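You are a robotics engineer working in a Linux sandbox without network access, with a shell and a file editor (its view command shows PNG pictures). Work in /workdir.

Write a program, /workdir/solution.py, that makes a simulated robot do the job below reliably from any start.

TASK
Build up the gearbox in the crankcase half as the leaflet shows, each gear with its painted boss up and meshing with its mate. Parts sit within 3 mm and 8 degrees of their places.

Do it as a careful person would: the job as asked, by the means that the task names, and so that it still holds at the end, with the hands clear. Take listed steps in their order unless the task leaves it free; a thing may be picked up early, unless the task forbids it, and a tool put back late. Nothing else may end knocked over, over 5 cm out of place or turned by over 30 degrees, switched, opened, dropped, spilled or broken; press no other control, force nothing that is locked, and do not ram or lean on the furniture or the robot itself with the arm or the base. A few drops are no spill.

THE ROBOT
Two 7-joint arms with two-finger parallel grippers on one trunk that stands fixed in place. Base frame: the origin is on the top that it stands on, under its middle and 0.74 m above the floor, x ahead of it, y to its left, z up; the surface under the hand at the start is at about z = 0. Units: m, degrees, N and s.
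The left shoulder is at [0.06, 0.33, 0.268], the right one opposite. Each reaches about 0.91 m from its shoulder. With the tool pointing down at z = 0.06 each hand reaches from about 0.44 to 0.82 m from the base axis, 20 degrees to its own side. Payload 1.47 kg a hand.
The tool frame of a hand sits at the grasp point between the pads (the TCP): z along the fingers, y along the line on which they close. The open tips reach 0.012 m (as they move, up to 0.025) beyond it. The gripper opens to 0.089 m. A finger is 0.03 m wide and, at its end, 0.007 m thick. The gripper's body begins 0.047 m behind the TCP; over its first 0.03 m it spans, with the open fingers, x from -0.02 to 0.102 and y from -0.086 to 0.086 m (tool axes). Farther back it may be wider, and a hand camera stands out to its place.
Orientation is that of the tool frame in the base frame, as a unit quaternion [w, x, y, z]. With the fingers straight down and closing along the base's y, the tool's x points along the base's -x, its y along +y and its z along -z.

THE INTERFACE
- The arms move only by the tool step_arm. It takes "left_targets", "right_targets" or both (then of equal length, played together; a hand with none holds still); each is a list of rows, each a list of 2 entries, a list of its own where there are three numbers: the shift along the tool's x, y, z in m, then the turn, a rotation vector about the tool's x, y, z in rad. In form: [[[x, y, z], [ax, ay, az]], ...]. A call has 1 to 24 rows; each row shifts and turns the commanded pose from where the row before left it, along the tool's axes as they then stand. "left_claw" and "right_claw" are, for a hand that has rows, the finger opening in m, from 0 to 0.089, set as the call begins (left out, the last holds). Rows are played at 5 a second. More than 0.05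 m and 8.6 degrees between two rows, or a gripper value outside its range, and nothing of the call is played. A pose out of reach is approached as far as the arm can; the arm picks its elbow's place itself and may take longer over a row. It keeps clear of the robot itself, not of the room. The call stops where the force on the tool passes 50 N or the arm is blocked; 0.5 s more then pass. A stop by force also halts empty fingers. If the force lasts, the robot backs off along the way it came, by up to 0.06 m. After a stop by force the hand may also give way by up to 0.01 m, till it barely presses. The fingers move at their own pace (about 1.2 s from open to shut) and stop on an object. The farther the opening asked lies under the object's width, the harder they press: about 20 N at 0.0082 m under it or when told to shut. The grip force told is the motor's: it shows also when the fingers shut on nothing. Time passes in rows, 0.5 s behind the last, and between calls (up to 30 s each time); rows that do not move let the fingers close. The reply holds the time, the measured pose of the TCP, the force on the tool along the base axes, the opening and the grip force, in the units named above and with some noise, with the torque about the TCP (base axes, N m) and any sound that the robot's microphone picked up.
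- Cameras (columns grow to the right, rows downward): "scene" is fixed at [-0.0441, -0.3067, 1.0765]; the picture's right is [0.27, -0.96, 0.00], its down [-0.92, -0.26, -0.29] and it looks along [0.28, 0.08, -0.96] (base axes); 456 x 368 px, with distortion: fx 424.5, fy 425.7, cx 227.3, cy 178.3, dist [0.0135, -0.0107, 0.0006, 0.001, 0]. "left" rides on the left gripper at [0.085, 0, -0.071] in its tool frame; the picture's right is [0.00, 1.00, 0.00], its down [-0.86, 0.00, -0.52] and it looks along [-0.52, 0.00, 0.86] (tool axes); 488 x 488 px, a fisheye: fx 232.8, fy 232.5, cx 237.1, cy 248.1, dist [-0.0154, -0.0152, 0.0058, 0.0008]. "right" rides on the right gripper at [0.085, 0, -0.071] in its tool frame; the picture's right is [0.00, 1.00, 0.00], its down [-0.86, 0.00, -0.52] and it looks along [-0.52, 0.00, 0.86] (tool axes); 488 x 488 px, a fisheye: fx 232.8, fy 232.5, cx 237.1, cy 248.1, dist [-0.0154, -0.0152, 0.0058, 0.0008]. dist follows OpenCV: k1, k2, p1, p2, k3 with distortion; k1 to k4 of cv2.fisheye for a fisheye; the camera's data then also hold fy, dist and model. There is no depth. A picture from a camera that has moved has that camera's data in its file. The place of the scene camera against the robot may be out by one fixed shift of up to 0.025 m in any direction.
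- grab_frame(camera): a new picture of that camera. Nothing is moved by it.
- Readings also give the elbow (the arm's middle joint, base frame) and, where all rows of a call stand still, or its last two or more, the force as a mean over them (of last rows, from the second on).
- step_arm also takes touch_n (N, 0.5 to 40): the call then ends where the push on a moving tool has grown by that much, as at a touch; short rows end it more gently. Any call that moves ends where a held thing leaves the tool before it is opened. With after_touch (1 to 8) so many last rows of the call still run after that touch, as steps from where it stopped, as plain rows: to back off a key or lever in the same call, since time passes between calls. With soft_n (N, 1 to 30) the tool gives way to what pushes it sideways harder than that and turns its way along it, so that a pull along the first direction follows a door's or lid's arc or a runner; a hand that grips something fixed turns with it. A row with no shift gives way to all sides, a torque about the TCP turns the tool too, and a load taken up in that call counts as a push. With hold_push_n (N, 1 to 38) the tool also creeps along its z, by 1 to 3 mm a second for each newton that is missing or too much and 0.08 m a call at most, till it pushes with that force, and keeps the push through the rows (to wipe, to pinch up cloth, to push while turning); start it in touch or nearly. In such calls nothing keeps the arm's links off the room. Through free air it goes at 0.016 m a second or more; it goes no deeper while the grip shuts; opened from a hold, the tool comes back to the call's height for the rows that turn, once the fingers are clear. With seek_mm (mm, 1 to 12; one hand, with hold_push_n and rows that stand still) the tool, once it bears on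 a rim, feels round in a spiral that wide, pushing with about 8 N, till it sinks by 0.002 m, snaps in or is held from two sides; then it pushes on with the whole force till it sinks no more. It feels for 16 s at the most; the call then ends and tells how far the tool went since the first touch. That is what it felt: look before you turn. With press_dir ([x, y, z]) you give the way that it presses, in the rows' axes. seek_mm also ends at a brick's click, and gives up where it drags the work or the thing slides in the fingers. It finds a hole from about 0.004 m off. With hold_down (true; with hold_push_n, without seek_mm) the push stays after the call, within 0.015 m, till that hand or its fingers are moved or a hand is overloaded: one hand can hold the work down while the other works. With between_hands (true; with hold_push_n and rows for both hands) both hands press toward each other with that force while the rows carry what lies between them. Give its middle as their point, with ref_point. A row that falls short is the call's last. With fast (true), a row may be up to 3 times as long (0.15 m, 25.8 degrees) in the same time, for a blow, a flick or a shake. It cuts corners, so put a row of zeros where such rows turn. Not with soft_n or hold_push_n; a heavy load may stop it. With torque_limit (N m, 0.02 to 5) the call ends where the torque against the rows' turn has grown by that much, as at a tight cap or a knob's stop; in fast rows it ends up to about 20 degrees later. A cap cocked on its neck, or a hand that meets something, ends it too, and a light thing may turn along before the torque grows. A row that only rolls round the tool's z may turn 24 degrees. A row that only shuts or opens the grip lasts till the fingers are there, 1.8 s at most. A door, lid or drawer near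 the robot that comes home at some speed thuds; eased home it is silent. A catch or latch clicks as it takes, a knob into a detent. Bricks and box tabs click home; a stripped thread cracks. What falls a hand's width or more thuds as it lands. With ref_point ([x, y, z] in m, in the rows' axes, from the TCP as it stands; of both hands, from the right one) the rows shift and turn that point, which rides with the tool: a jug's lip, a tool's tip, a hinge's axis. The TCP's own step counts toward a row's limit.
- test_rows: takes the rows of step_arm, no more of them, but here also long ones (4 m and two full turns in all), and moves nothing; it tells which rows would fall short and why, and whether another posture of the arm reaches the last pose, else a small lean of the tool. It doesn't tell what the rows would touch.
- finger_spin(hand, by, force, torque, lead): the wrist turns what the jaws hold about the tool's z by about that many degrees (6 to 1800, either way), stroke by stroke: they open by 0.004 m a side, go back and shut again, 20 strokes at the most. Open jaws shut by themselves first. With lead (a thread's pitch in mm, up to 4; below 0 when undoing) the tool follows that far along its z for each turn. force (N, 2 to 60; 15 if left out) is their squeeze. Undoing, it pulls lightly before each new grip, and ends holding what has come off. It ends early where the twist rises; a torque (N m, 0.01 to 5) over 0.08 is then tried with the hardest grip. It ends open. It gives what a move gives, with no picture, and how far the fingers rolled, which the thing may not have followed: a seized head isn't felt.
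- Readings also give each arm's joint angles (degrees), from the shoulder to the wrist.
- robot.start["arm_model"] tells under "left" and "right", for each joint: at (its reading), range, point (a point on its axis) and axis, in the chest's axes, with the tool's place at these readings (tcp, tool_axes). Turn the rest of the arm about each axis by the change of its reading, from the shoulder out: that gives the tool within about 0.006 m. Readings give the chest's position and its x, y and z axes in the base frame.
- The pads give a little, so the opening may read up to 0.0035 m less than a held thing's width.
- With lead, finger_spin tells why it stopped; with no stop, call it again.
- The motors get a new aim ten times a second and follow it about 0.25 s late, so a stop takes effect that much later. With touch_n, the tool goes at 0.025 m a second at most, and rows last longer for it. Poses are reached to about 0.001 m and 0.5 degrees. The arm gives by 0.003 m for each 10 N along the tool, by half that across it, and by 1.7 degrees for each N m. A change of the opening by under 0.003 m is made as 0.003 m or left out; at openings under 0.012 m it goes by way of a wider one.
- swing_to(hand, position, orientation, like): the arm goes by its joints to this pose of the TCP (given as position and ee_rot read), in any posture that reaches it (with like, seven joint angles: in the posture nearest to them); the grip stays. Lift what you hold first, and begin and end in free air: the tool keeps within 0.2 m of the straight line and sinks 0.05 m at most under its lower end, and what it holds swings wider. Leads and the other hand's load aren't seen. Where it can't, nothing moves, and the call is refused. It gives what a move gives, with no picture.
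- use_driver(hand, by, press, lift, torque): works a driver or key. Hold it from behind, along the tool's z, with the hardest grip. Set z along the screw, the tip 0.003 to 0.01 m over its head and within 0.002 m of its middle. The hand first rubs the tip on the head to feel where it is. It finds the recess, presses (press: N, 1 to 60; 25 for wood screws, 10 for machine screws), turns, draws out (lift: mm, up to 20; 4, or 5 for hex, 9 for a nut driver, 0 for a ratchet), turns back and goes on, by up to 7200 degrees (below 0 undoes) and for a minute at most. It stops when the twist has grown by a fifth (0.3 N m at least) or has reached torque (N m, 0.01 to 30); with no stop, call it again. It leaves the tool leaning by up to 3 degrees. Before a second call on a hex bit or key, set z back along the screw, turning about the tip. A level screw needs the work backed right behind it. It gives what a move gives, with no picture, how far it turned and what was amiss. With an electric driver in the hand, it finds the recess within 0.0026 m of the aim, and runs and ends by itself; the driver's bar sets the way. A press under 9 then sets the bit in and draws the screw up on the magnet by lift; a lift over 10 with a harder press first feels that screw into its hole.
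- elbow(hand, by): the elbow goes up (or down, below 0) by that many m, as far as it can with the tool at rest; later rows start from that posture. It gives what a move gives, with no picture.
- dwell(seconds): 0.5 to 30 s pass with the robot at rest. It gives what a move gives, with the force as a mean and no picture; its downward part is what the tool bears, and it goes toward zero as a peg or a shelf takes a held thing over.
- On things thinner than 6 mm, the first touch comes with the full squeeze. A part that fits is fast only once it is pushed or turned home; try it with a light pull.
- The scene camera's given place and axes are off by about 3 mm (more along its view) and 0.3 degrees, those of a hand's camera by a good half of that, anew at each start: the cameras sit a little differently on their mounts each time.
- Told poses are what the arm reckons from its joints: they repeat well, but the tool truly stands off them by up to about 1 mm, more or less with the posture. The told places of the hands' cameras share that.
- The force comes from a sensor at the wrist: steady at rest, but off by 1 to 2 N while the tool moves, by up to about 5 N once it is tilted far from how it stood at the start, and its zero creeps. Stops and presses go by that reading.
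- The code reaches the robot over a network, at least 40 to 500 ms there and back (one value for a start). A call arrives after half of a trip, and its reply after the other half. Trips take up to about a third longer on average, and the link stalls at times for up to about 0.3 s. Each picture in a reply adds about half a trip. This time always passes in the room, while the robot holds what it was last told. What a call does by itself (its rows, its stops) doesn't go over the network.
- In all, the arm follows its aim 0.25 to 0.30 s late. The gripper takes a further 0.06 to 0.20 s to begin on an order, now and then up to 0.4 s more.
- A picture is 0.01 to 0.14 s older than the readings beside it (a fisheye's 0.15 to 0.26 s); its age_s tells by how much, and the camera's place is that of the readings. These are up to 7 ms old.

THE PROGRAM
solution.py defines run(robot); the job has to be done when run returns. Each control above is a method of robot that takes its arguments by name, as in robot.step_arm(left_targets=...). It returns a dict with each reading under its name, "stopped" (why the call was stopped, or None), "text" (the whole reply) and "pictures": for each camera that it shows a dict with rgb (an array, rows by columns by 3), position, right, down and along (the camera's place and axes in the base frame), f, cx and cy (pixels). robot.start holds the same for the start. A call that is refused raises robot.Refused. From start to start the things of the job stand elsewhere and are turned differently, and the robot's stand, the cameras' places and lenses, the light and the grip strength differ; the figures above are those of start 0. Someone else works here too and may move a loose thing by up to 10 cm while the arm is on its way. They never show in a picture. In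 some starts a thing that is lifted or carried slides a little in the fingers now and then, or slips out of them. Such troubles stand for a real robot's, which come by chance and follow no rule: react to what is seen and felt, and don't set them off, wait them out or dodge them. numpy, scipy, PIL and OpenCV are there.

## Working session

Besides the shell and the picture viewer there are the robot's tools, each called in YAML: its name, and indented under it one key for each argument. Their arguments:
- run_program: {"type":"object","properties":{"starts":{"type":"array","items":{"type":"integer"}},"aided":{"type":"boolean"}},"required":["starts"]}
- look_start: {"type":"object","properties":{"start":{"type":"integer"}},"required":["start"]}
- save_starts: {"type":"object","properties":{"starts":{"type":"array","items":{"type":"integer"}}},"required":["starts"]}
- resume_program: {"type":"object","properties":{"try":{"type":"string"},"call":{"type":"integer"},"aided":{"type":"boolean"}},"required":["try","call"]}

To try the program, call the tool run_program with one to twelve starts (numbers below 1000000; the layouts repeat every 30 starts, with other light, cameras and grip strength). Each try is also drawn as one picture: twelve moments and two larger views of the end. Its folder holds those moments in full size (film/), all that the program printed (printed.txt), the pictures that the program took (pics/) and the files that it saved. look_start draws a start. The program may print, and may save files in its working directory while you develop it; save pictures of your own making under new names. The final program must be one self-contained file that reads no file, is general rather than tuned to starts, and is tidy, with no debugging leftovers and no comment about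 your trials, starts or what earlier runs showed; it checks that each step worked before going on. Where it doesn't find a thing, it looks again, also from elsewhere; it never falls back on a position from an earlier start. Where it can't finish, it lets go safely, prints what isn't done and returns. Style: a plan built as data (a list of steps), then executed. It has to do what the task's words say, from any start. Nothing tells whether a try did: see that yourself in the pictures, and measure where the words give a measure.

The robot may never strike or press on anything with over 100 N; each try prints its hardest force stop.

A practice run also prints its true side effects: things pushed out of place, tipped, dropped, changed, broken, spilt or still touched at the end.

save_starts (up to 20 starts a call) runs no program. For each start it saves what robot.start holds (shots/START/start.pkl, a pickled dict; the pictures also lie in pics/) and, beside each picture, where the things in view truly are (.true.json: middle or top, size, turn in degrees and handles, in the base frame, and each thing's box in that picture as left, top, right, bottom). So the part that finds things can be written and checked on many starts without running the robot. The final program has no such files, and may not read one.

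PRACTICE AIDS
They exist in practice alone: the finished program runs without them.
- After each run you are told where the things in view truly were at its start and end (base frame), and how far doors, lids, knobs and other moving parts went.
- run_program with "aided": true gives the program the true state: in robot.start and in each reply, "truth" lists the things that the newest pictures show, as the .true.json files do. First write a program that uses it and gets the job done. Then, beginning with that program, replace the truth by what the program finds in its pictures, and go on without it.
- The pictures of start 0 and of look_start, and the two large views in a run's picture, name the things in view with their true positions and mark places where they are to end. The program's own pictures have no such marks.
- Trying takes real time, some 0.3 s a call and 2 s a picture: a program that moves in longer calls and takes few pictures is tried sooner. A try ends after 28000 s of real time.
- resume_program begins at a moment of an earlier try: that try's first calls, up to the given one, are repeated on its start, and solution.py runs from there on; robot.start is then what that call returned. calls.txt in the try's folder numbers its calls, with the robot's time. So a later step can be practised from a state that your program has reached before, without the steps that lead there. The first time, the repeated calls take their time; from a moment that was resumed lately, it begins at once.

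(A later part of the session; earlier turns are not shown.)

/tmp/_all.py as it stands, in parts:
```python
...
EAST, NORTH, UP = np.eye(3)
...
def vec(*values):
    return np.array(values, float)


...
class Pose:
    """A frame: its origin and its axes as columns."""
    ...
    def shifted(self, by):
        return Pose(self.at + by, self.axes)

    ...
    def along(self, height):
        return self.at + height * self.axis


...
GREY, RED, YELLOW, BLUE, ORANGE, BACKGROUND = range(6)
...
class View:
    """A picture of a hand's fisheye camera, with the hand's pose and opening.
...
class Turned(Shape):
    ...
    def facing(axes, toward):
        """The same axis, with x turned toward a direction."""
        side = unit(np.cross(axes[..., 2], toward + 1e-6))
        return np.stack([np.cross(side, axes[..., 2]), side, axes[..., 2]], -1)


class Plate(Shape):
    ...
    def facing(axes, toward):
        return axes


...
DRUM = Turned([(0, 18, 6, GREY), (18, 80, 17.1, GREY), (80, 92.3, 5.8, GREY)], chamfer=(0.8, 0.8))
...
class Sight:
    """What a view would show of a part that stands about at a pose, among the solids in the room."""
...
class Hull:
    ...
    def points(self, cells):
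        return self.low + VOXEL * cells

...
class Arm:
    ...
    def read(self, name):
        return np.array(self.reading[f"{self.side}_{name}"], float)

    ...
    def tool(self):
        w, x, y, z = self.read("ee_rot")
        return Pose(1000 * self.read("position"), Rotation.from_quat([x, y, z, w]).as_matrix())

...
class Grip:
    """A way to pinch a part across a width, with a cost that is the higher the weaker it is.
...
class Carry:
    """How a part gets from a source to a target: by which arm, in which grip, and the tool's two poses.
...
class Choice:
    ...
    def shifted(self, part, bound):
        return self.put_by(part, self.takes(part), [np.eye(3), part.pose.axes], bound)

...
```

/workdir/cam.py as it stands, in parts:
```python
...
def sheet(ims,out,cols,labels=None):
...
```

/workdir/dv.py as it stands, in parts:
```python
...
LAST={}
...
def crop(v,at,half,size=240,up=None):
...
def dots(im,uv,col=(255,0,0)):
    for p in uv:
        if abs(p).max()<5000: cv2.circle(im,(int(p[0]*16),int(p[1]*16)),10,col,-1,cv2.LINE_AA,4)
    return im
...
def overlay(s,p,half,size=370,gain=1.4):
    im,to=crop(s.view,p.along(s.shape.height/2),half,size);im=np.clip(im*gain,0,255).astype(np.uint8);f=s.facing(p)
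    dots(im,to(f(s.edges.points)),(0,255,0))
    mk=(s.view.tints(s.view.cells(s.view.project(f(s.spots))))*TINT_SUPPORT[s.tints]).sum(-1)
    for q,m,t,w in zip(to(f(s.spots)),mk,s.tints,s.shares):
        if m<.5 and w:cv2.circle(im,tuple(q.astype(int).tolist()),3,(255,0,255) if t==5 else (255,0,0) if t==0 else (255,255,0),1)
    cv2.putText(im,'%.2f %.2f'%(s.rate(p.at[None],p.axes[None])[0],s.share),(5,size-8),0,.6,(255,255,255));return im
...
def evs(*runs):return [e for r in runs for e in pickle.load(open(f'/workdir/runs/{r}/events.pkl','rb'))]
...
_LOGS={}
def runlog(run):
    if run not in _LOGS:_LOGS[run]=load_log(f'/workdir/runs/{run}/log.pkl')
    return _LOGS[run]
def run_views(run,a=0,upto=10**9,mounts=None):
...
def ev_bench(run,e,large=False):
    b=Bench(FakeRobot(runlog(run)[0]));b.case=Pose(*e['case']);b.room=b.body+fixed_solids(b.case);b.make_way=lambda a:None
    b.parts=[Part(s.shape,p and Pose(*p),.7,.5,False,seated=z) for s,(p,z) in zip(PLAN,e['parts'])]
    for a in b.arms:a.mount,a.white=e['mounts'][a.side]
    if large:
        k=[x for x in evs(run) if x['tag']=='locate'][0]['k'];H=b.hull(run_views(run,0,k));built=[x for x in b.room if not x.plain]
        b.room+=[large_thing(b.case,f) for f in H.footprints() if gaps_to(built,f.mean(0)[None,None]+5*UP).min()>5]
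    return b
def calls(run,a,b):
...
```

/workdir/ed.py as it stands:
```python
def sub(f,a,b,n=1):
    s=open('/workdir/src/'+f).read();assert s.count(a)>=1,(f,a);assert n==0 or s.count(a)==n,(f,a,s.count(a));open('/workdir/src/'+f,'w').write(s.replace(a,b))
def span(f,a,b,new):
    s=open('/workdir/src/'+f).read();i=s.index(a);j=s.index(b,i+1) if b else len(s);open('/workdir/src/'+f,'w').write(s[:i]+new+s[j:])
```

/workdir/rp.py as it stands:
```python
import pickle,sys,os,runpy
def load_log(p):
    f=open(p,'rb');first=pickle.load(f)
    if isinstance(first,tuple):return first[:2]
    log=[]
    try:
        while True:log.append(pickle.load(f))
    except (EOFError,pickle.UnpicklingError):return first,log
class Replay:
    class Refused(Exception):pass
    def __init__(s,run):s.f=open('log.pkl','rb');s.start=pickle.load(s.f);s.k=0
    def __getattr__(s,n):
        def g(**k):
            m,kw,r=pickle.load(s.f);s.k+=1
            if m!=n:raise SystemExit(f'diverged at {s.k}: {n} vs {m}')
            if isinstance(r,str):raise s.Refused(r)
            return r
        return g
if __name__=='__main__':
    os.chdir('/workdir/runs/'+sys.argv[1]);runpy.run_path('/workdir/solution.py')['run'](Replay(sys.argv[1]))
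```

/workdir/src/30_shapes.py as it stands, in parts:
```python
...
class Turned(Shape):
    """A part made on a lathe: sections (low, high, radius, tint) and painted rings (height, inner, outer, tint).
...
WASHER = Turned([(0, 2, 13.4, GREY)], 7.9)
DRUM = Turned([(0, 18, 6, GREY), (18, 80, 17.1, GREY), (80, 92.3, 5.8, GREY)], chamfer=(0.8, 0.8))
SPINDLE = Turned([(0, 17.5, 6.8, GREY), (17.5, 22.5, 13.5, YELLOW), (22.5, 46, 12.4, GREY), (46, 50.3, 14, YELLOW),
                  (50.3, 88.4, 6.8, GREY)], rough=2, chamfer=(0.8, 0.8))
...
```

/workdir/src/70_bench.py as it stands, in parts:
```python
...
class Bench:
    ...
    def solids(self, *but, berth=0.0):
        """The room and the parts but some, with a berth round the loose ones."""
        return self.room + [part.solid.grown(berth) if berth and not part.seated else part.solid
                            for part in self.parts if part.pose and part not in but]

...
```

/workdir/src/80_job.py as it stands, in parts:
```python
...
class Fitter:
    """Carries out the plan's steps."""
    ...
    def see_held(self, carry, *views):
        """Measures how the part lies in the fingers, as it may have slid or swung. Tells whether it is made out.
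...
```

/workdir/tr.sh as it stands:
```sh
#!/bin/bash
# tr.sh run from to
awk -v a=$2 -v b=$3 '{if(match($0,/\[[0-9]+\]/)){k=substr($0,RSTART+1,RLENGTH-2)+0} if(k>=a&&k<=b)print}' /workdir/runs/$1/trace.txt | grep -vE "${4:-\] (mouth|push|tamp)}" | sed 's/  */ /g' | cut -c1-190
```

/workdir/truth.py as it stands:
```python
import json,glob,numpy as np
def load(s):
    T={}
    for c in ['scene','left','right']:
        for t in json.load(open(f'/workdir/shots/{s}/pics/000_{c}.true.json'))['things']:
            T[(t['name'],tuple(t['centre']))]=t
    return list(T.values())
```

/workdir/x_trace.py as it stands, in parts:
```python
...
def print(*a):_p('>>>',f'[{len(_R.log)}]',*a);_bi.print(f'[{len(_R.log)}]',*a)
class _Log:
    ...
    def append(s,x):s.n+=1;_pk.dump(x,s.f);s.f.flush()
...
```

```bash
cd /workdir && export OMP_NUM_THREADS=1 OPENBLAS_NUM_THREADS=1; cat > _a.py <<'E'
from dv import *
r='029_start33'
calls(r,264,268);print()
calls(r,358,366);print()
calls(r,410,414);print()
calls(r,424,428);print()
calls(r,443,453);print()
calls(r,470,472);calls(r,501,503)
E
python _a.py | cut -c1-260; grep -n "50 N\|force" runs/029_start33/trace.txt | grep -v closed | head
```

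```text
264 l 16 t580 [254.5 346.3  74.4] lean 0 side 84 F [ 0.3  0.3 -0.1] M [-0.04  0.03  0.02] gap 33.2 J [-17 -48  19 181  20  48  66] {'left_claw': 0.0334}  stops so far: 1, the hardest at 50 N
265 grab_frame 
266 l 1 t582 [255.  346.3  72.6] lean 0 side 84 F [0.1 0.2 0. ] M [-0.04  0.02  0.01] gap 33.2 J [-19 -48  23 181  24  48  64]   left hand out of reach, approached as far as the arm can: row 1 (row 1: the arm would meet the robot's body; short by 0.011 m and 0
267 l 19 t586 [255.2 346.4  71.6] lean 0 side 84 F [-0.4  0.4 -0.1] M [-0.06 -0.05  0.  ] gap 33.2 J [-19 -48  23 181  24  47  64] {'touch_n': 4}  stops so far: 1, the hardest at 50 N
268 l 1 t587 [253.7 347.3  75.2] lean 0 side 84 F [-0.1  0.2 -0.4] M [-0.04 -0.01  0.  ] gap 33.2 J [-19 -50  24 181  24  49  64]   stops so far: 1, the hardest at 50 N

358 l 5 t780 [298.2 206.8 109.2] lean 0 side -32 F [ 0.1  0.1 -2.6] M [-0.03  0.02  0.01] gap 34.0 J [ 31 -30  -4 166  -2  44  -3] {'touch_n': 10}  stops so far: 1, the hardest at 50 N
359 test_rows every row is in reach
360 l 19 t785 [189.2 -79.5 113.8] lean 0 side -57 F [ 0.3  0.6 -2.8] M [-0.11  0.04  0.01] gap 34.0 J [ 48   2  25 135  -2  43  16]   stops so far: 1, the hardest at 50 N
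361 grab_frame 
362 l 1 t786 [190.5 -81.2 114.1] lean 5 side -58 F [ 0.1  0.3 -2.6] M [-0.07  0.02  0.01] gap 34.0 J [ 47   6  25 129  -2  50  16]   stops so far: 1, the hardest at 50 N
363 l 5 t788 [189.4 -80.5  89.5] lean 5 side -57 F [-0.1  0.6 -2.4] M [-0.12 -0.02  0.02] gap 34.0 J [ 48   9  24 131  -3  46  17] {'touch_n': 4}  stops so far: 1, the hardest at 50 N
364 l 6 t790 [189.3 -80.6  84.6] lean 5 side -57 F [ 0.1  0.5 -2.6] M [-0.09  0.03  0.02] gap 34.0 J [ 48  10  24 131  -4  45  17] {'touch_n': 2} stopped in row 6 (left hand): the force on the tool changed  stops so far: 1, the hardest at 50 N
365 l 3 t792 [189.5 -81.   84.5] lean 5 side -58 F [-0.1  0.4 -0.3] M [-0.08  0.    0.02] gap 43.3 J [ 48  10  24 131  -4  45  18] {'left_claw': 0.0432}  stops so far: 1, the hardest at 50 N
366 l 7 t794 [192.5 -85.6 149.9] lean 5 side -57 F [ 0.1  0.6 -0.2] M [-0.09  0.03  0.01] gap 43.3 J [ 47   3  25 126   0  56  15]   stops so far: 1, the hardest at 50 N

410 r 19 t901 [ 187.4 -137.9   88.3] lean 20 side 111 F [ 0.2  0.4 -0.1] M [-0.04  0.01 -0.05] gap 43.3 J [112 -84 -62 181 -82  85   4] {'right_claw': 0.0432}  stops so far: 1, the hardest at 50 N
411 grab_frame 
412 r 1 t903 [ 192.3 -135.5   74.5] lean 20 side 112 F [-0.2  0.4 -0.1] M [-0.05 -0.04 -0.05] gap 43.3 J [114 -88 -70 181 -91  89   4]   stops so far: 1, the hardest at 50 N
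413 r 8 t906 [ 200.4 -133.1   52.4] lean 20 side 112 F [ 0.   0.3 -0.1] M [-0.03 -0.02 -0.03] gap 43.3 J [ 113  -85  -80  181 -100   86    4] {'touch_n': 4} stopped in row 8 (right hand): the force on the tool changed stops so far: 1, the hardest at 50 N
414 r 4 t907 [ 188.1 -137.4   88.4] lean 20 side 112 F [-0.1  0.4  0. ] M [-0.04 -0.03 -0.04] gap 43.3 J [114 -90 -64 181 -84  90   3]   stops so far: 1, the hardest at 50 N

424 l 19 t937 [ 187.8 -137.7   88.5] lean 20 side -68 F [0.3 0.1 0.3] M [-0.04  0.06  0.02] gap 43.5 J [ 69  18  14 119 -30  53  35] {'left_claw': 0.0432}  stops so far: 1, the hardest at 50 N
425 grab_frame 
426 l 1 t938 [ 192.4 -136.9   75.5] lean 20 side -69 F [0.3 0.5 0.3] M [-0.1   0.05  0.01] gap 43.5 J [ 69  19  13 120 -32  50  35]   stops so far: 1, the hardest at 50 N
427 l 8 t941 [ 201.1 -134.1   49.5] lean 20 side -69 F [-0.5 -1.6 -0.4] M [-0.09  0.13 -0.02] gap 43.3 J [ 68  22  12 120 -34  47  36] {'touch_n': 4} stopped in row 8 (left hand): the force on the tool changed  stops so far: 1, the hardest at 50 N
428 l 5 t943 [ 188.7 -138.    87.7] lean 20 side -69 F [0.2 0.2 0.1] M [-0.04  0.04  0.02] gap 43.5 J [ 69  18  14 119 -31  52  34]   stops so far: 1, the hardest at 50 N

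443 l 24 t968 [305.3 -60.1 240.9] lean 0 side -125 F [-0.1  0.3 -0.3] M [-0.06  0.    0.02] gap 43.5 J [ 67  -2  -9 117   0  65 -67]   stops so far: 1, the hardest at 50 N
444 l 7 t970 [ 209.4 -129.1  176.1] lean 0 side -149 F [-0.2  0.3 -0.3] M [-0.06 -0.03  0.02] gap 43.5 J [ 72   6   0 119   0  55 -77]   stops so far: 1, the hardest at 50 N
445 grab_frame 
446 l 19 t974 [ 188.4 -138.3   96.1] lean 20 side -69 F [ 0.2  0.2 -0.1] M [-0.05  0.04  0.02] gap 43.5 J [ 89  17  -8 119 -23  51  28] {'left_claw': 0.0432}  left hand out of reach, approached as far as the arm can: row 17 (row 17: the arm would meet the othe
447 elbow 
448 l 5 t977 [ 188.2 -139.    94.2] lean 20 side -69 F [0.3 0.1 0.2] M [-0.06  0.06  0.03] gap 43.5 J [ 89  17  -8 119 -22  51  28] {'left_claw': 0.0432}  left hand out of reach, approached as far as the arm can: row 3 (row 3: the arm would meet the other arm;
449 l 8 t980 [ 188.2 -138.1  379.1] lean 20 side -69 F [ 0.5 -0.2  0.2] M [0.01 0.09 0.05] gap 43.5 J [ 87   6  -3  87 -19  93  15]   stops so far: 1, the hardest at 50 N
450 swing_to 
451 l 24 t990 [422.9  36.6 241.4] lean 14 side -35 F [0.3 0.1 0. ] M [-0.03  0.06  0.02] gap 43.5 J [ 45  -5  -1 123 -15  57  17] {'left_claw': 0.0432}  stops so far: 1, the hardest at 50 N
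452 l 15 t993 [ 187.6 -139.3   97.6] lean 20 side -69 F [ 0.4 -0.1  0.2] M [-0.02  0.06  0.04] gap 43.5 J [ 68  18  15 118 -30  54  34] {'left_claw': 0.0432}  left hand out of reach, approached as far as the arm can: row 13 (row 13: the arm would meet the othe
453 l 24 t1002 [451.8 351.9 237.8] lean 6 side 6 F [-0.2  0.3 -0.2] M [-0.06 -0.03  0.02] gap 43.5 J [ 24 -22 -24 136 -13  58  14]   stops so far: 1, the hardest at 50 N

470 r 1 t1024 [ 193.  -136.3   75. ] lean 20 side 112 F [ 0.   0.  -0.3] M [ 0.   -0.03 -0.01] gap 43.3 J [113 -87 -70 181 -90  87   3]   stops so far: 1, the hardest at 50 N
471 r 8 t1026 [ 200.3 -132.4   52.3] lean 20 side 112 F [ 0.1 -0.1  0. ] M [-0.01  0.02 -0.03] gap 42.8 J [113 -83 -79 180 -99  84   4] {'touch_n': 4} stopped in row 8 (right hand): the force on the tool changed stops so far: 1, the hardest at 50 N
472 r 4 t1027 [ 196.2 -134.4   64.5] lean 20 side 112 F [ 0.2  0.2 -0.3] M [-0.01  0.   -0.03] gap 43.3 J [112 -85 -74 181 -94  86   3]   right hand out of reach, approached as far as the arm can: row 2 (row 2: the arm would meet the robot's body; short by 0.0
501 l 1 t1070 [ 192.8 -135.7   75.5] lean 20 side 111 F [0.6 0.  0.5] M [-0.05  0.12  0.05] gap 43.5 J [  82   19   -1  120  -26   48 -149]   stops so far: 1, the hardest at 50 N
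502 l 8 t1073 [ 200.5 -133.1   46.7] lean 20 side 111 F [-1.6 -1.1  0.1] M [0.01 0.05 0.04] gap 43.3 J [  82   22   -2  121  -28   44 -148] {'touch_n': 4} stopped in row 8 (left hand): the force on the tool changed  stops so far: 1, the hardest at 50 N
503 l 3 t1075 [ 201.7 -132.6   48. ] lean 20 side 111 F [ 1.  -0.1  0.4] M [ 0.01 -0.01  0.01] gap 33.2 J [  81   22   -2  121  -28   45 -148] {'left_claw': 0.021200000000000004}  stops so far: 1, the hardest at 50 N
79:    ! 247 stopped in row 1 (right hand): the force on the tool passed its limit at 50 N (the readings are from after the
```

```bash
cd /workdir && for r in runs/02[5-9]_start*; do awk -v r=$r '/^== /{n=$0} /\] held /{ if (n ~ /drum|spindle|shaft (seat|ASIDE)/) {split(n,a,"carry t[0-9]+ "); print substr(r,6), substr(a[2],1,22), $0}}' $r/trace.txt; done | sed 's/  */ /g' | awk '{for(i=1;i<=NF;i++) if($i=="tilt") t=$(i+1); if (t>2.0 || $NF ~ /^t([2-9]|[1-3][0-9])$/) print}' | cut -c1-170; for r in runs/02[5-9]_start*; do grep -h "ASIDE" $r/trace.txt; done | grep -c "drum ASIDE\|spindle ASIDE"
```

```text
025_start7 main shaft seat left c [108] held [-0.6 0.2 -0.3] tilt 2.1 sc 0.39 true d[-0.6 -0.2 2.4] t2
025_start9 kick start spindle ASI [410] held [ 0. 0.5 -0.3] tilt 1.1 sc 0.58 true d[-0.5 0.3 0.2] t3
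027_start13 main shaft seat right [130] held [-8.2 0.3 14.1] tilt 10.4 sc 0.52 true d[ -4.9 -2.2 -13.3] t3
027_start16 main shaft seat left c [110] held [-0.8 -0. -0.4] tilt 2.2 sc 0.38 true d[-0.2 0.9 2.2] t2
029_start33 shift drum ASIDE [-130 [361] held [ 1.6 -0. 0.4] tilt 5.5 sc 0.67 true d[ 1.2 -1.9 0.1] t1
029_start34 shift drum seat right [390] held [ 1.9 -0.1 -2.4] tilt 6.0 sc 0.58 true d[ 2.3 -3.3 -0.5] t1
029_start34 shift drum seat right [400] held [-0.5 0.1 0.5] tilt 1.5 sc 0.58 true d[ 1.9 -2.2 -0.8] t5
029_start39 kick start spindle sea [402] held [ 0.4 0. -0.9] tilt 3.8 sc 0.51 true d[ 0.6 -1.1 0.8] t0
32awk: fatal: cannot open file `runs/025_start10/trace.txt' for reading: No such file or directory
awk: fatal: cannot open file `runs/025_start11/trace.txt' for reading: No such file or directory
awk: fatal: cannot open file `runs/025_start29/trace.txt' for reading: No such file or directory
awk: fatal: cannot open file `runs/025_start6/trace.txt' for reading: No such file or directory
awk: fatal: cannot open file `runs/026_start7/trace.txt' for reading: No such file or directory
grep: runs/025_start10/trace.txt: No such file or directory
grep: runs/025_start11/trace.txt: No such file or directory
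grep: runs/025_start29/trace.txt: No such file or directory
grep: runs/025_start6/trace.txt: No such file or directory
grep: runs/026_start7/trace.txt: No such file or directory
```

```bash
cd /workdir && export OMP_NUM_THREADS=1 OPENBLAS_NUM_THREADS=1; ./tr.sh 029_start33 228 259 'xxx'; cat > _a.py <<'E'
from dv import *
r='029_start33'
calls(r,236,256);print()
s,log=runlog(r)
print(log[246][2]['text'][:1500])
for k in 266,446,452: print([l for l in log[k-1][2]['text'].split('\n') if 'reach' in l])
E
python _a.py | cut -c1-330 | sed 's/stops so far.*//'
```

```text
 [230] held [0.3 0.1 0.7] tilt 0.1 sc 0.74 true d[ 0.6 -0.5 -0.7] t0
 [230] mouth [-0.28 -0.61 0. ] [ 0.21 -0.24 0. ]
 [233] down left -0.7 F [-0.8 1. 0.4] xy [-0.3 -0.8]
 [234] push left -0.7 F [-1.4 1.5 2.5] xy [-0.2 -0.9]
 [238] seat rise 1 sc 0.80 at0 0.80 share 0.82 true d[0.7 0.1 0.1] t0
== [240] carry t529 yellow lay gear seat right cost 0.1 grip w24,9.3,0,15.0,0 at [ -11. -227. 20.] lean 0 tilt 0 twist 4>37
 [244] inspect [ 0.5 -0.9 -0. ] tilt 0.0 score 0.87 0.89 was 0.81 true d[ 1.1 -0.5 0.1] t0
 ! 247 stopped in row 1 (right hand): the force on the tool passed its limit at 50 N (the readings are from after the
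 [247] closed gap 23.9 force 25.4 off [0.2 0.1 0.9]
 [251] held [-0.4 0. 0.2] tilt 0.5 sc 0.70 true d[0.6 0.1 0.2] t0
 [251] mouth [ 0.21 -0.09 0. ] [0.1 0.27 0. ]
 [254] down left -0.1 F [0.1 0.4 0.4] xy [0.8 0.3]
 [255] push left -0.1 F [-0.6 -0.2 2.7] xy [0.9 0.4]
 [259] seat rise -2 sc 0.81 at0 0.81 share 0.80 true d[-0.1 0.1 0.1] t0
236 l 4 t521 [319.7  -3.9 156.5] lean 0 side -55 F [-0.1  0.3  0.1] M [-0.06 -0.01  0.01] gap 33.2 J [ 43  -4   9 134   1  50  -4]  
237 l 5 t522 [332.7 -22.7 189.1] lean 0 side -55 F [-0.2  0.1 -0.4] M [-0.02 -0.03  0.  ] gap 33.2 J [ 43  -2   9 126   0  56  -3]  
238 grab_frame 
239 l 23 t529 [291.6 529.6 331. ] lean 0 side 40 F [-0.3  0.2 -0.3] M [-0.03 -0.05  0.  ] gap 33.2 J [ -7 -38 -24 130 -14  86  15]  
240 test_rows every row is in reach
241 r 16 t533 [ 307.9 -230.1  175. ] lean 0 side -54 F [0.  0.3 0.1] M [-0.04  0.   -0.02] gap 33.2 J [ -6 -43  26 159  20  62  59]  
242 grab_frame 
243 r 17 t538 [ 308.9 -229.6   74.7] lean 0 side 26 F [-0.1  0.4  0. ] M [-0.05 -0.03 -0.02] gap 33.2 J [ 12 -23  12 168   8  35 -10] {'right_claw': 0.0334} 
244 grab_frame 
245 r 1 t540 [ 309.3 -231.    60.4] lean 0 side 26 F [-0.1  0.7 -0.2] M [-0.1  -0.02 -0.01] gap 33.2 J [ 12 -20  12 169   8  31  -9]  
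246 r 11 t543 [ 309.3 -230.5   45.2] lean 0 side 26 F [0.  0.4 0. ] M [-0.06 -0.01 -0.01] gap 33.6 J [ 12 -16  12 169   8  26  -9] {'touch_n': 4} 
247 r 3 t544 [ 309.3 -230.6   45.6] lean 0 side 26 F [ 0.1 -0.2  0.2] M [ 0.   -0.02 -0.01] gap 23.9 J [ 12 -16  12 169   8  27  -9] {'right_claw': 0.011399999999999999} stopped in row 1 (right hand): the force on the tool passed  
248 r 5 t546 [ 309.4 -230.1   70.7] lean 0 side 26 F [-0.1  0.2 -1.7] M [-0.02 -0.02 -0.02] gap 23.9 J [ 12 -23  12 168   8  34 -10] {'touch_n': 10}  
249 test_rows every row is in reach
250 r 15 t550 [317.6 -74.5 194.9] lean 0 side 85 F [-0.1  0.3 -1.5] M [-0.04 -0.01 -0.01] gap 23.9 J [ 31 -19  13 142   6  57 -45]   
251 grab_frame 
252 r 1 t552 [319.6 -43.1 194.1] lean 1 side 85 F [-0.1 -0.1 -1.6] M [ 0.02 -0.01 -0.02] gap 23.9 J [ 31 -14  16 136   4  57 -41]   
253 r 3 t553 [320.3 -44.2 180.7] lean 1 side 85 F [ 0.   0.2 -1.3] M [-0.03  0.   -0.01] gap 23.9 J [ 31 -13  16 138   4  55 -40] {'touch_n': 4}  
254 r 12 t557 [320.4 -44.  128.7] lean 0 side 85 F [0.1 0.4 0.4] M [-0.02  0.04  0.01] gap 23.9 J [ 31  -8  17 143   3  44 -39] {'touch_n': 3} stopped in row 12 (right hand): the force on the tool change 
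255 r 6 t559 [320.5 -43.9 128.7] lean 0 side 85 F [-0.6 -0.2  2.7] M [-0.08  0.06 -0.01] gap 23.9 J [ 31  -8  17 143   3  44 -39] {'hold_push_n': 4}  
256 r 3 t561 [320.4 -43.9 128.7] lean 0 side 85 F [0.  0.4 0. ] M [-0.05 -0.01 -0.01] gap 33.6 J [ 31  -8  17 143   3  44 -39] {'right_claw': 0.0334}  

time_s: 544.0
left_position: [0.2917, 0.5297, 0.331]
left_ee_rot: [-0.001, 0.94, 0.34, -0.001]
left_contact_force: [-0.2, 0.1, -0.1]
left_mean force: [-0.35, 0.2, -0.17]
left_moment: [-0.02, -0.03, 0.0]
left_finger_gap: 0.0332
left_finger_force: 0.1
left_joint angles: [-7.1, -37.8, -23.6, 129.9, -14.3, 85.7, 14.8]
left_elbow: [-0.0829, 0.3328, 0.5288]
right_position: [0.3093, -0.2306, 0.0456]
right_ee_rot: [0.0, 0.975, 0.222, 0.001]
right_contact_force: [0.1, -0.2, 0.2]
right_mean force: [-0.47, 0.32, 1.41]
right_moment: [0.0, -0.02, -0.01]
right_finger_gap: 0.0239
right_finger_force: 25.4
right_joint angles: [11.5, -16.2, 12.3, 169.4, 7.6, 26.6, -9.1]
right_elbow: [0.0258, -0.3261, 0.5639]
right joints allow a turn about the tool's z of: [210.0, -220.0]
chest position: [0.0001, -0.0001, 0.2679]
chest axes: [[1.0, 0.0, 0.0], [0.0, 1.0, 0.0], [0.0, 0.0, 1.0]]

stopped in row 1 (right hand): the force on the tool passed its limit at 50 N (the readings are from after the stop); the commanded pose is now the measured one
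["left hand out of reach, approached as far as the arm can: row 1 (row 1: the arm would meet the robot's body; short by 0.011 m and 0.0 degrees)"]
['left hand out of reach, approached as far as the arm can: row 17 (row 17: the arm would meet the other arm; short by 0.009 m and 0.0 degrees)']
['left hand out of reach, approached as far as the arm can: row 13 (row 13: the arm would meet the other arm; short by 0.008 m and 0.0 degrees)']
```

```bash
cd /workdir && grep -h "passed its limit" runs/*/trace.txt | cut -c1-120; grep -l "passed its limit" runs/*/trace.txt; grep -c "passed its limit" runs/*/calls.txt | grep -v ":0"; head -c 600 runs/029_start33/calls.txt
```

```text
    ! 247 stopped in row 1 (right hand): the force on the tool passed its limit at 50 N (the readings are from after the
runs/029_start33/trace.txt
1 7.4 s step_arm
2 9.5 s step_arm
3 13.5 s step_arm
4 13.8 s grab_frame
5 15.1 s elbow
6 19.1 s step_arm
7 19.3 s grab_frame
8 20.6 s elbow
9 22.6 s step_arm
10 22.9 s grab_frame
11 24.2 s elbow
12 28.0 s step_arm
13 28.3 s grab_frame
14 30.1 s elbow
15 33.1 s step_arm
16 33.4 s grab_frame
17 38.3 s step_arm
18 38.6 s grab_frame
19 40.3 s elbow
20 42.7 s step_arm
21 43.0 s grab_frame
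22 47.2 s step_arm
23 47.5 s grab_frame
24 51.6 s step_arm
25 51.9 s grab_frame
26 55.1 s step_arm
27 60.7 s step_arm
28 63.5 s step_arm
29 63.8 s grab_frame
30 67.4 s step_arm
31 67.7 s grab_frame
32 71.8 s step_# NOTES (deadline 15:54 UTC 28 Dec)
```

```bash
cd /workdir && export OMP_NUM_THREADS=1 OPENBLAS_NUM_THREADS=1; cat t_held.py; cat > _a.py <<'E'
from dv import *
ims=[]
for run,ks in (('029_start33',(361,)),('029_start34',(390,400)),('029_start39',(402,))):
    for e in evs(run):
        if e['tag']=='held' and e['k'] in ks:
            b=ev_bench(run,e);p=b.parts[e['i']];v=run_views(run,e['k'],e['k'],e['mounts'])[0]
            for q in v.tool*Pose(*e['held']),Pose(*e['pose']):
                s=Sight(p.shape,q,v,b.solids(p));ims.append(overlay(s,q,55,300))
sheet(ims,'a',4)
E
python _a.py; ./tr.sh 029_start34 355 412
```

```text
"see_held on logged views, against the truth"
from dv import *
import dv,os,collections
if not os.path.exists('held.pkl'):
    D=[]
    for f in sorted(glob.glob('runs/02[5-9]*/events.pkl')+glob.glob('runs/03*/events.pkl')):
        run=f.split('/')[1]
        try:E=evs(run)
        except Exception:continue
        last=None
        for e in E:
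            if e['tag']=='inspect':last=e
            if e['tag']=='held' and last and last['i']==e['i']:
                v=run_views(run,e['k'],e['k'],e['mounts'])
                if v:D.append((run,e,last['pose'],dict(picture=v[0].picture,tool=dv._P(v[0].tool) if hasattr(dv,'_P') else (v[0].tool.at,v[0].tool.axes),gap=v[0].gap,mount=v[0].mount,white=v[0].white,truth=v[0].truth,side=v[0].side)))
                last=None
        dv._LOGS.clear()
    pickle.dump((runlog(run)[0],D),open('held.pkl','wb'))
start,D=pickle.load(open('held.pkl','rb'))
R=collections.defaultdict(list)
for run,e,src,d in D:
    if len(sys.argv)>1 and not any(a in e['name'] for a in sys.argv[1:]):continue
    dv._LOGS[run]=(start,[]);b=ev_bench(run,e);p=b.parts[e['i']];v=View(d['picture'],Pose(*d['tool']),d['gap'],d['mount'],d['white'])
    g=dict(e['grip']);g['frame']=Pose(*g['frame']);arm=b.arms[d['side']=='right']
    x,y,z,w=Rotation.from_matrix(v.tool.axes).as_quat();arm.reading={**start,d['side']+'_position':v.tool.at/1000,d['side']+'_ee_rot':[w,x,y,z],d['side']+'_finger_gap':v.gap/1000}
    c=Carry(0,p,arm,Grip(**g),Pose(*src),Pose(*e['pick']),held=Pose(*e['held']))
    Fitter(b).see_held(c,v);_,_,q,sc=LAST['held'];m=q.along(p.shape.height/2)
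    ts=[t for t in d['truth'] or [] if all(k in t['name'] for k in e['name'].split())]
    t=min(ts,key=lambda t:norm(1000*vec(*t['centre'])-m),default=None)
    if t is None or norm(1000*vec(*t['centre'])-m)>40:R[e['name']].append((sc,np.nan,np.nan,np.nan));continue
    er=m-1000*vec(*t['centre']);tl=between(q.axis,UP);tl=min(abs(tl-t['tilt']),abs(180-tl-t['tilt']))
    R[e['name']].append((sc,norm(er[:2]),abs(er[2]),tl))
    if norm(er)>2.6 or tl>3 or sc<.42:print(run,e['k'],e['name'],er.round(1),'tilt',round(between(q.axis,UP),1),t['tilt'],round(sc,2),g['height'],g['tilt'],g['short'])
for n,r in R.items():r=np.array(r);print(f'{n:20s}',len(r),'score min/med',r[:,0].min().round(2),np.median(r[:,0]).round(2),'xy,z,tilt mean',np.nanmean(r[:,1:],0),'max',np.nanmax(r[:,1:],0))
 [355] seat rise 0 sc 0.57 at0 0.57 share 0.75 true d[ 0.1 -0.3 -0. ] t0
== [356] carry t710 thrust washer seat right cost 2.7 grip w27,-5.5,0,15.0,0 at [-72. 254. 21.] lean 0 tilt 0 twist 17>43
 [360] inspect [-0. 0.2 0. ] tilt 0.0 score 0.82 0.84 was 0.81 true d[-0.5 -0.3 0. ] t0
 [363] closed gap 26.8 force 27.8 off [ 0.6 0.1 -0.4]
 [367] held [ 0.3 0.1 -0.7] tilt 0.0 sc 0.85 true d[-0.4 0.2 0.3] t1
 [370] down left 0.7 F [0.2 0.1 0.4] xy [0.8 0.6]
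 [375] seat rise 1 sc 0.62 at0 0.62 share 0.78 true d[-0.3 -0.3 -0. ] t0
== [376] carry t742 shift drum seat right cost 4.9 grip w34,42.0,60,1.0,0 at [-129. 134. 29.] lean 30 tilt 90 twist 117>-64
 [381] inspect [ 1.4 0.6 -0. ] tilt 90.0 score 0.73 0.75 was 0.67 true d[ 0.5 -0.4 0.1] t90
 [384] closed gap 33.5 force 27.2 off [ 0.2 0.9 -0.6]
 [390] held [ 1.9 -0.1 -2.4] tilt 6.0 sc 0.58 true d[ 2.3 -3.3 -0.5] t1
 [393] down left 17.2 F [-1.2 -0.1 -3.1] xy [-0.9 -0. ]
 [395] seek left 16.8 F [-1.2 -0.8 1.9] xy [ 1.9 -1.9]
 [400] held [-0.5 0.1 0.5] tilt 1.5 sc 0.58 true d[ 1.9 -2.2 -0.8] t5
 [403] down left 17.3 F [-1. -0.2 -0.9] xy [ 0.1 -0.7]
 ! 405 stopped in row 6 (right hand): it sank and bears again, or is held from two sides; the commanded pose is now t
 [405] seek left 1.4 F [-1.3 0.3 -0.1] xy [ 3.1 -3.6]
 [410] seat rise -1 sc 0.50 at0 0.50 share 0.98 true d[-0. -1.1 0.1] t0
== [412] carry t832 kick start spindle seat left cost 0.0 grip w14,54.0,0,15.0,0 at [ 92. 341. 64.] lean 0 tilt 0 twist 3>-12
```

View /workdir/v/a.png

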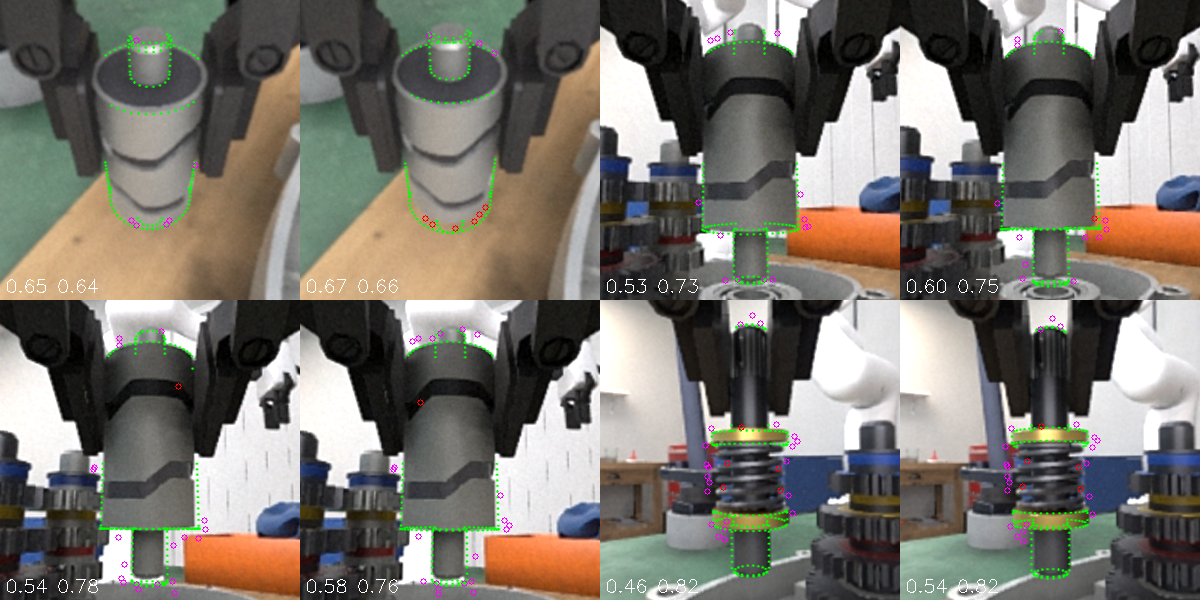

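```bash
cd /workdir && export OMP_NUM_THREADS=1 OPENBLAS_NUM_THREADS=1; cat > _a.py <<'E'
from dv import *
import dv
ims=[]
for run in '029_start34','029_start33','029_start36','029_start39':
    for e in evs(run):
        if e['name']=='shift drum' and e['tag'] in('inspect','held'):
            v=run_views(run,e['k'],e['k'],e['mounts'])[0]
            t=[t for t in v.truth if 'drum' in t['name']]
            if not t:continue
            t=t[0];q=Pose(*e['pose'])
            if t['tilt']<2 and e['tag']=='held': q=Pose(1000*vec(*t['centre'])-46*UP)
            elif e['tag']=='held':continue
            q=q.shifted(1000*vec(*t['centre'])-q.along(46))
            im,to=crop(v,q.along(46),58,400);im=np.clip(im*1.3,0,255).astype(np.uint8)
            s=Sight(DRUM,q,v,[]);dots(im,to(s.facing(q)(s.edges.points[::2])),(0,255,0));cv2.putText(im,f"{run[-2:]} {e['k']} {t['size']}",(5,15),0,.45,(255,0,0));ims.append(im)
    dv._LOGS.clear()
print(len(ims));sheet(ims[:12],'a',4)
E
python _a.py
```

```text
14
```

View /workdir/v/a.png

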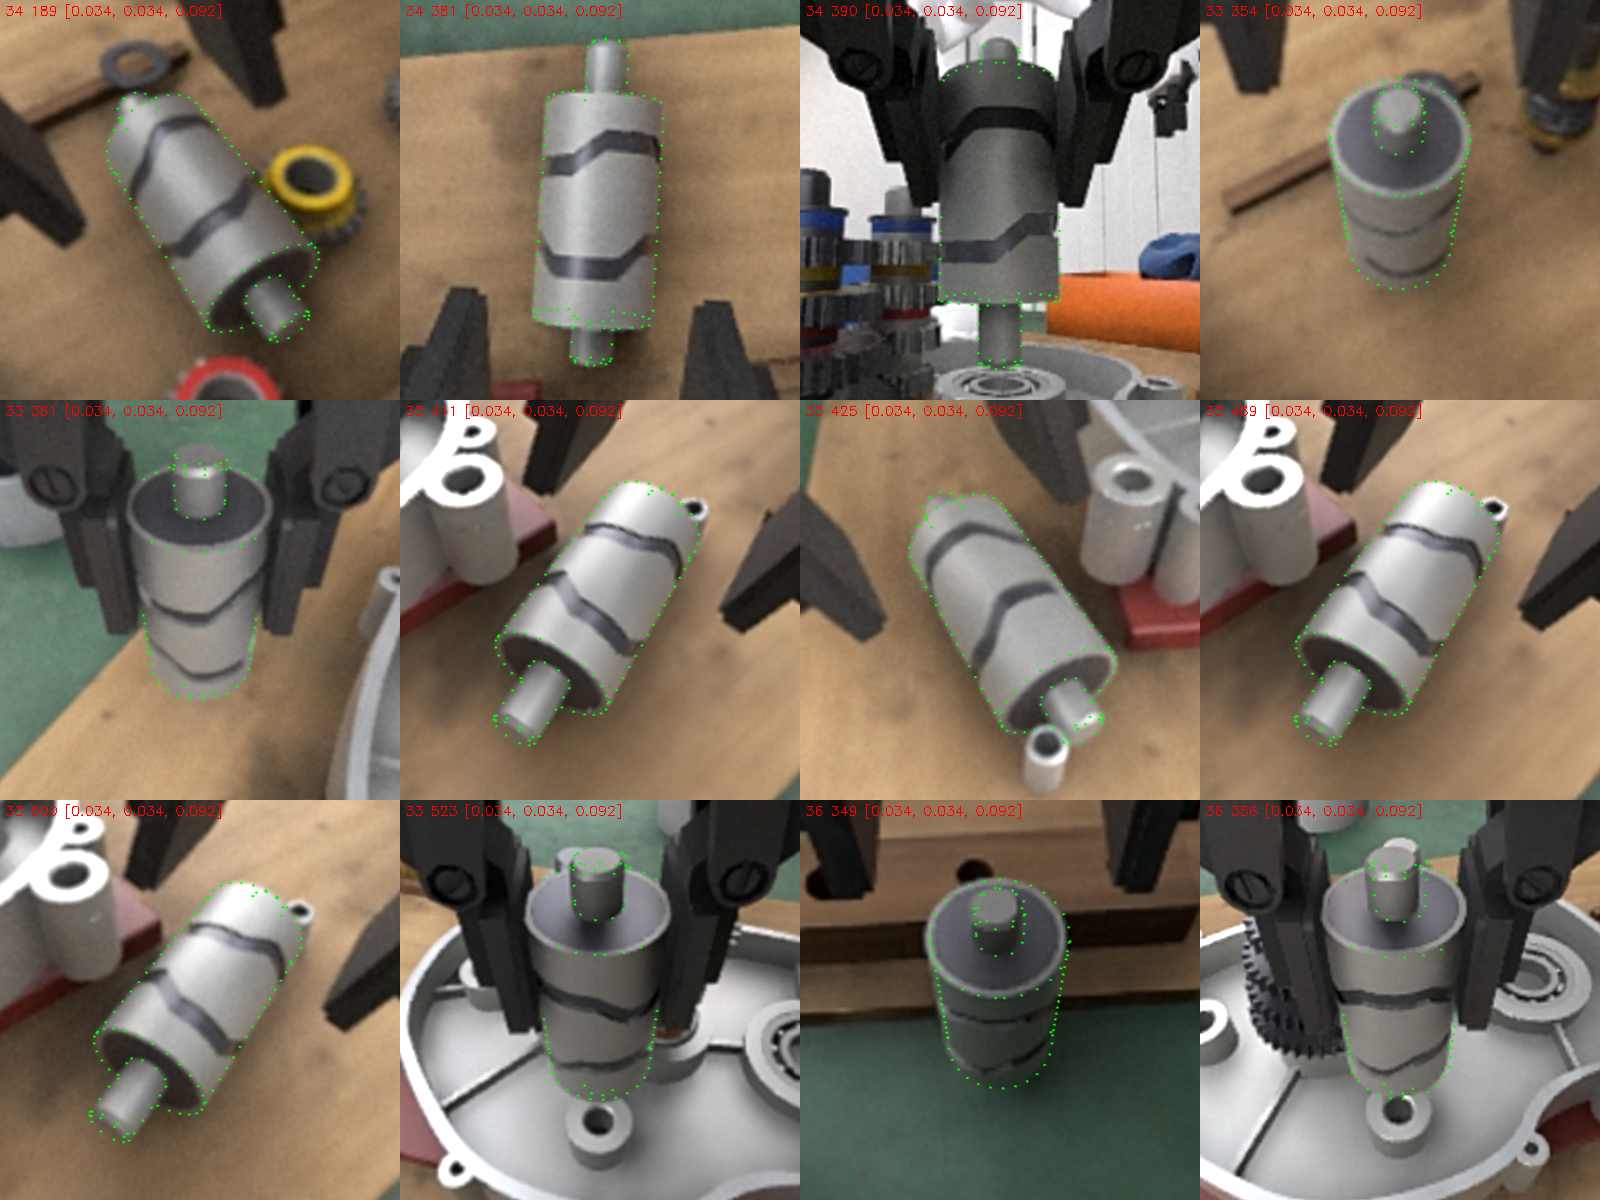

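```bash
cd /workdir && export OMP_NUM_THREADS=1 OPENBLAS_NUM_THREADS=1; rm held.pkl; time python t_held.py drum spindle 'main shaft' 'lay shaft' 2>&1 | tail -30; python - <<'E'
from ed import *
sub('30_shapes.py',"DRUM = Turned([(0, 18, 6, GREY), (18, 80, 17.1, GREY), (80, 92.3, 5.8, GREY)], chamfer=(0.8, 0.8))",
"DRUM = Turned([(0, 18, 6, GREY), (18, 80, 17.1, GREY), (80, 92.3, 5.8, GREY)],\n              rings=[(z, 6, 15.3, GREY) for z in (18, 80)], chamfer=(0.8, 0.8))")
E
python t_held.py drum
```

```text
027_start0 126 lay shaft [ 0.6 -0.4  2.5] tilt 0.6 0 0.62 64 0 15
027_start18 417 kick start spindle [ 0.8 -0.7  2.9] tilt 1.1 0 0.55 54 0 15
029_start33 361 shift drum [ 1.2 -1.9  0.1] tilt 5.3 1 0.67 48 0 15
029_start34 390 shift drum [ 2.3 -3.3 -0.5] tilt 5.6 1 0.58 42 60 1
029_start39 402 kick start spindle [ 0.6 -1.1  0.8] tilt 3.9 0 0.51 54 60 4
main shaft           45 score min/med 0.49 0.58 xy,z,tilt mean [0.65 0.46 0.38] max [1.37 1.53 0.79]
lay shaft            44 score min/med 0.57 0.61 xy,z,tilt mean [0.75 0.5  0.43] max [1.56 2.49 0.92]
shift drum           58 score min/med 0.48 0.56 xy,z,tilt mean [0.75 0.57 0.55] max [4.05 1.93 4.56]
kick start spindle   56 score min/med 0.49 0.6 xy,z,tilt mean [0.78 0.62 0.62] max [1.66 2.9  3.85]
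028_start24 422 shift drum [-0.7 -1.5  2.7] tilt 86.9 93 0.75 14.059624480444585 265 3.040179052127263
028_start24 442 shift drum [-9.4 12.7  4.7] tilt 7.2 1 0.61 43 45 7
029_start34 390 shift drum [ 2.4 -3.5 -0.5] tilt 5.9 1 0.58 42 60 1
shift drum           58 score min/med 0.49 0.56 xy,z,tilt mean [0.94 0.69 0.53] max [15.81  4.69  6.19]
real	0m44.134s
user	0m40.073s
sys	0m2.710s
```

```bash
cd /workdir && export OMP_NUM_THREADS=1 OPENBLAS_NUM_THREADS=1; cat > _a.py <<'E'
import sys
sys.argv=['x','nothing']
exec(open('t_held.py').read())
ims=[]
for run,e,src,d in D:
    if (run,e['k']) not in (('028_start24',442),('029_start34',390),('028_start24',422)):continue
    dv._LOGS[run]=(start,[]);b=ev_bench(run,e);p=b.parts[e['i']];v=View(d['picture'],Pose(*d['tool']),d['gap'],d['mount'],d['white'])
    g=dict(e['grip']);g['frame']=Pose(*g['frame']);arm=b.arms[d['side']=='right']
    x,y,z,w=Rotation.from_matrix(v.tool.axes).as_quat();arm.reading={**start,d['side']+'_position':v.tool.at/1000,d['side']+'_ee_rot':[w,x,y,z],d['side']+'_finger_gap':v.gap/1000}
    c=Carry(0,p,arm,Grip(**g),Pose(*src),Pose(*e['pick']),held=Pose(*e['held']))
    Fitter(b).see_held(c,v);_,_,q,sc=LAST['held']
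    for q in v.tool*Pose(*e['held']),Pose(*e['pose']),q:
        s=Sight(p.shape,q,v,b.solids(p));ims.append(overlay(s,q,60,380))
sheet(ims,'a',3)
E
python _a.py
```

```text
(no output)
```

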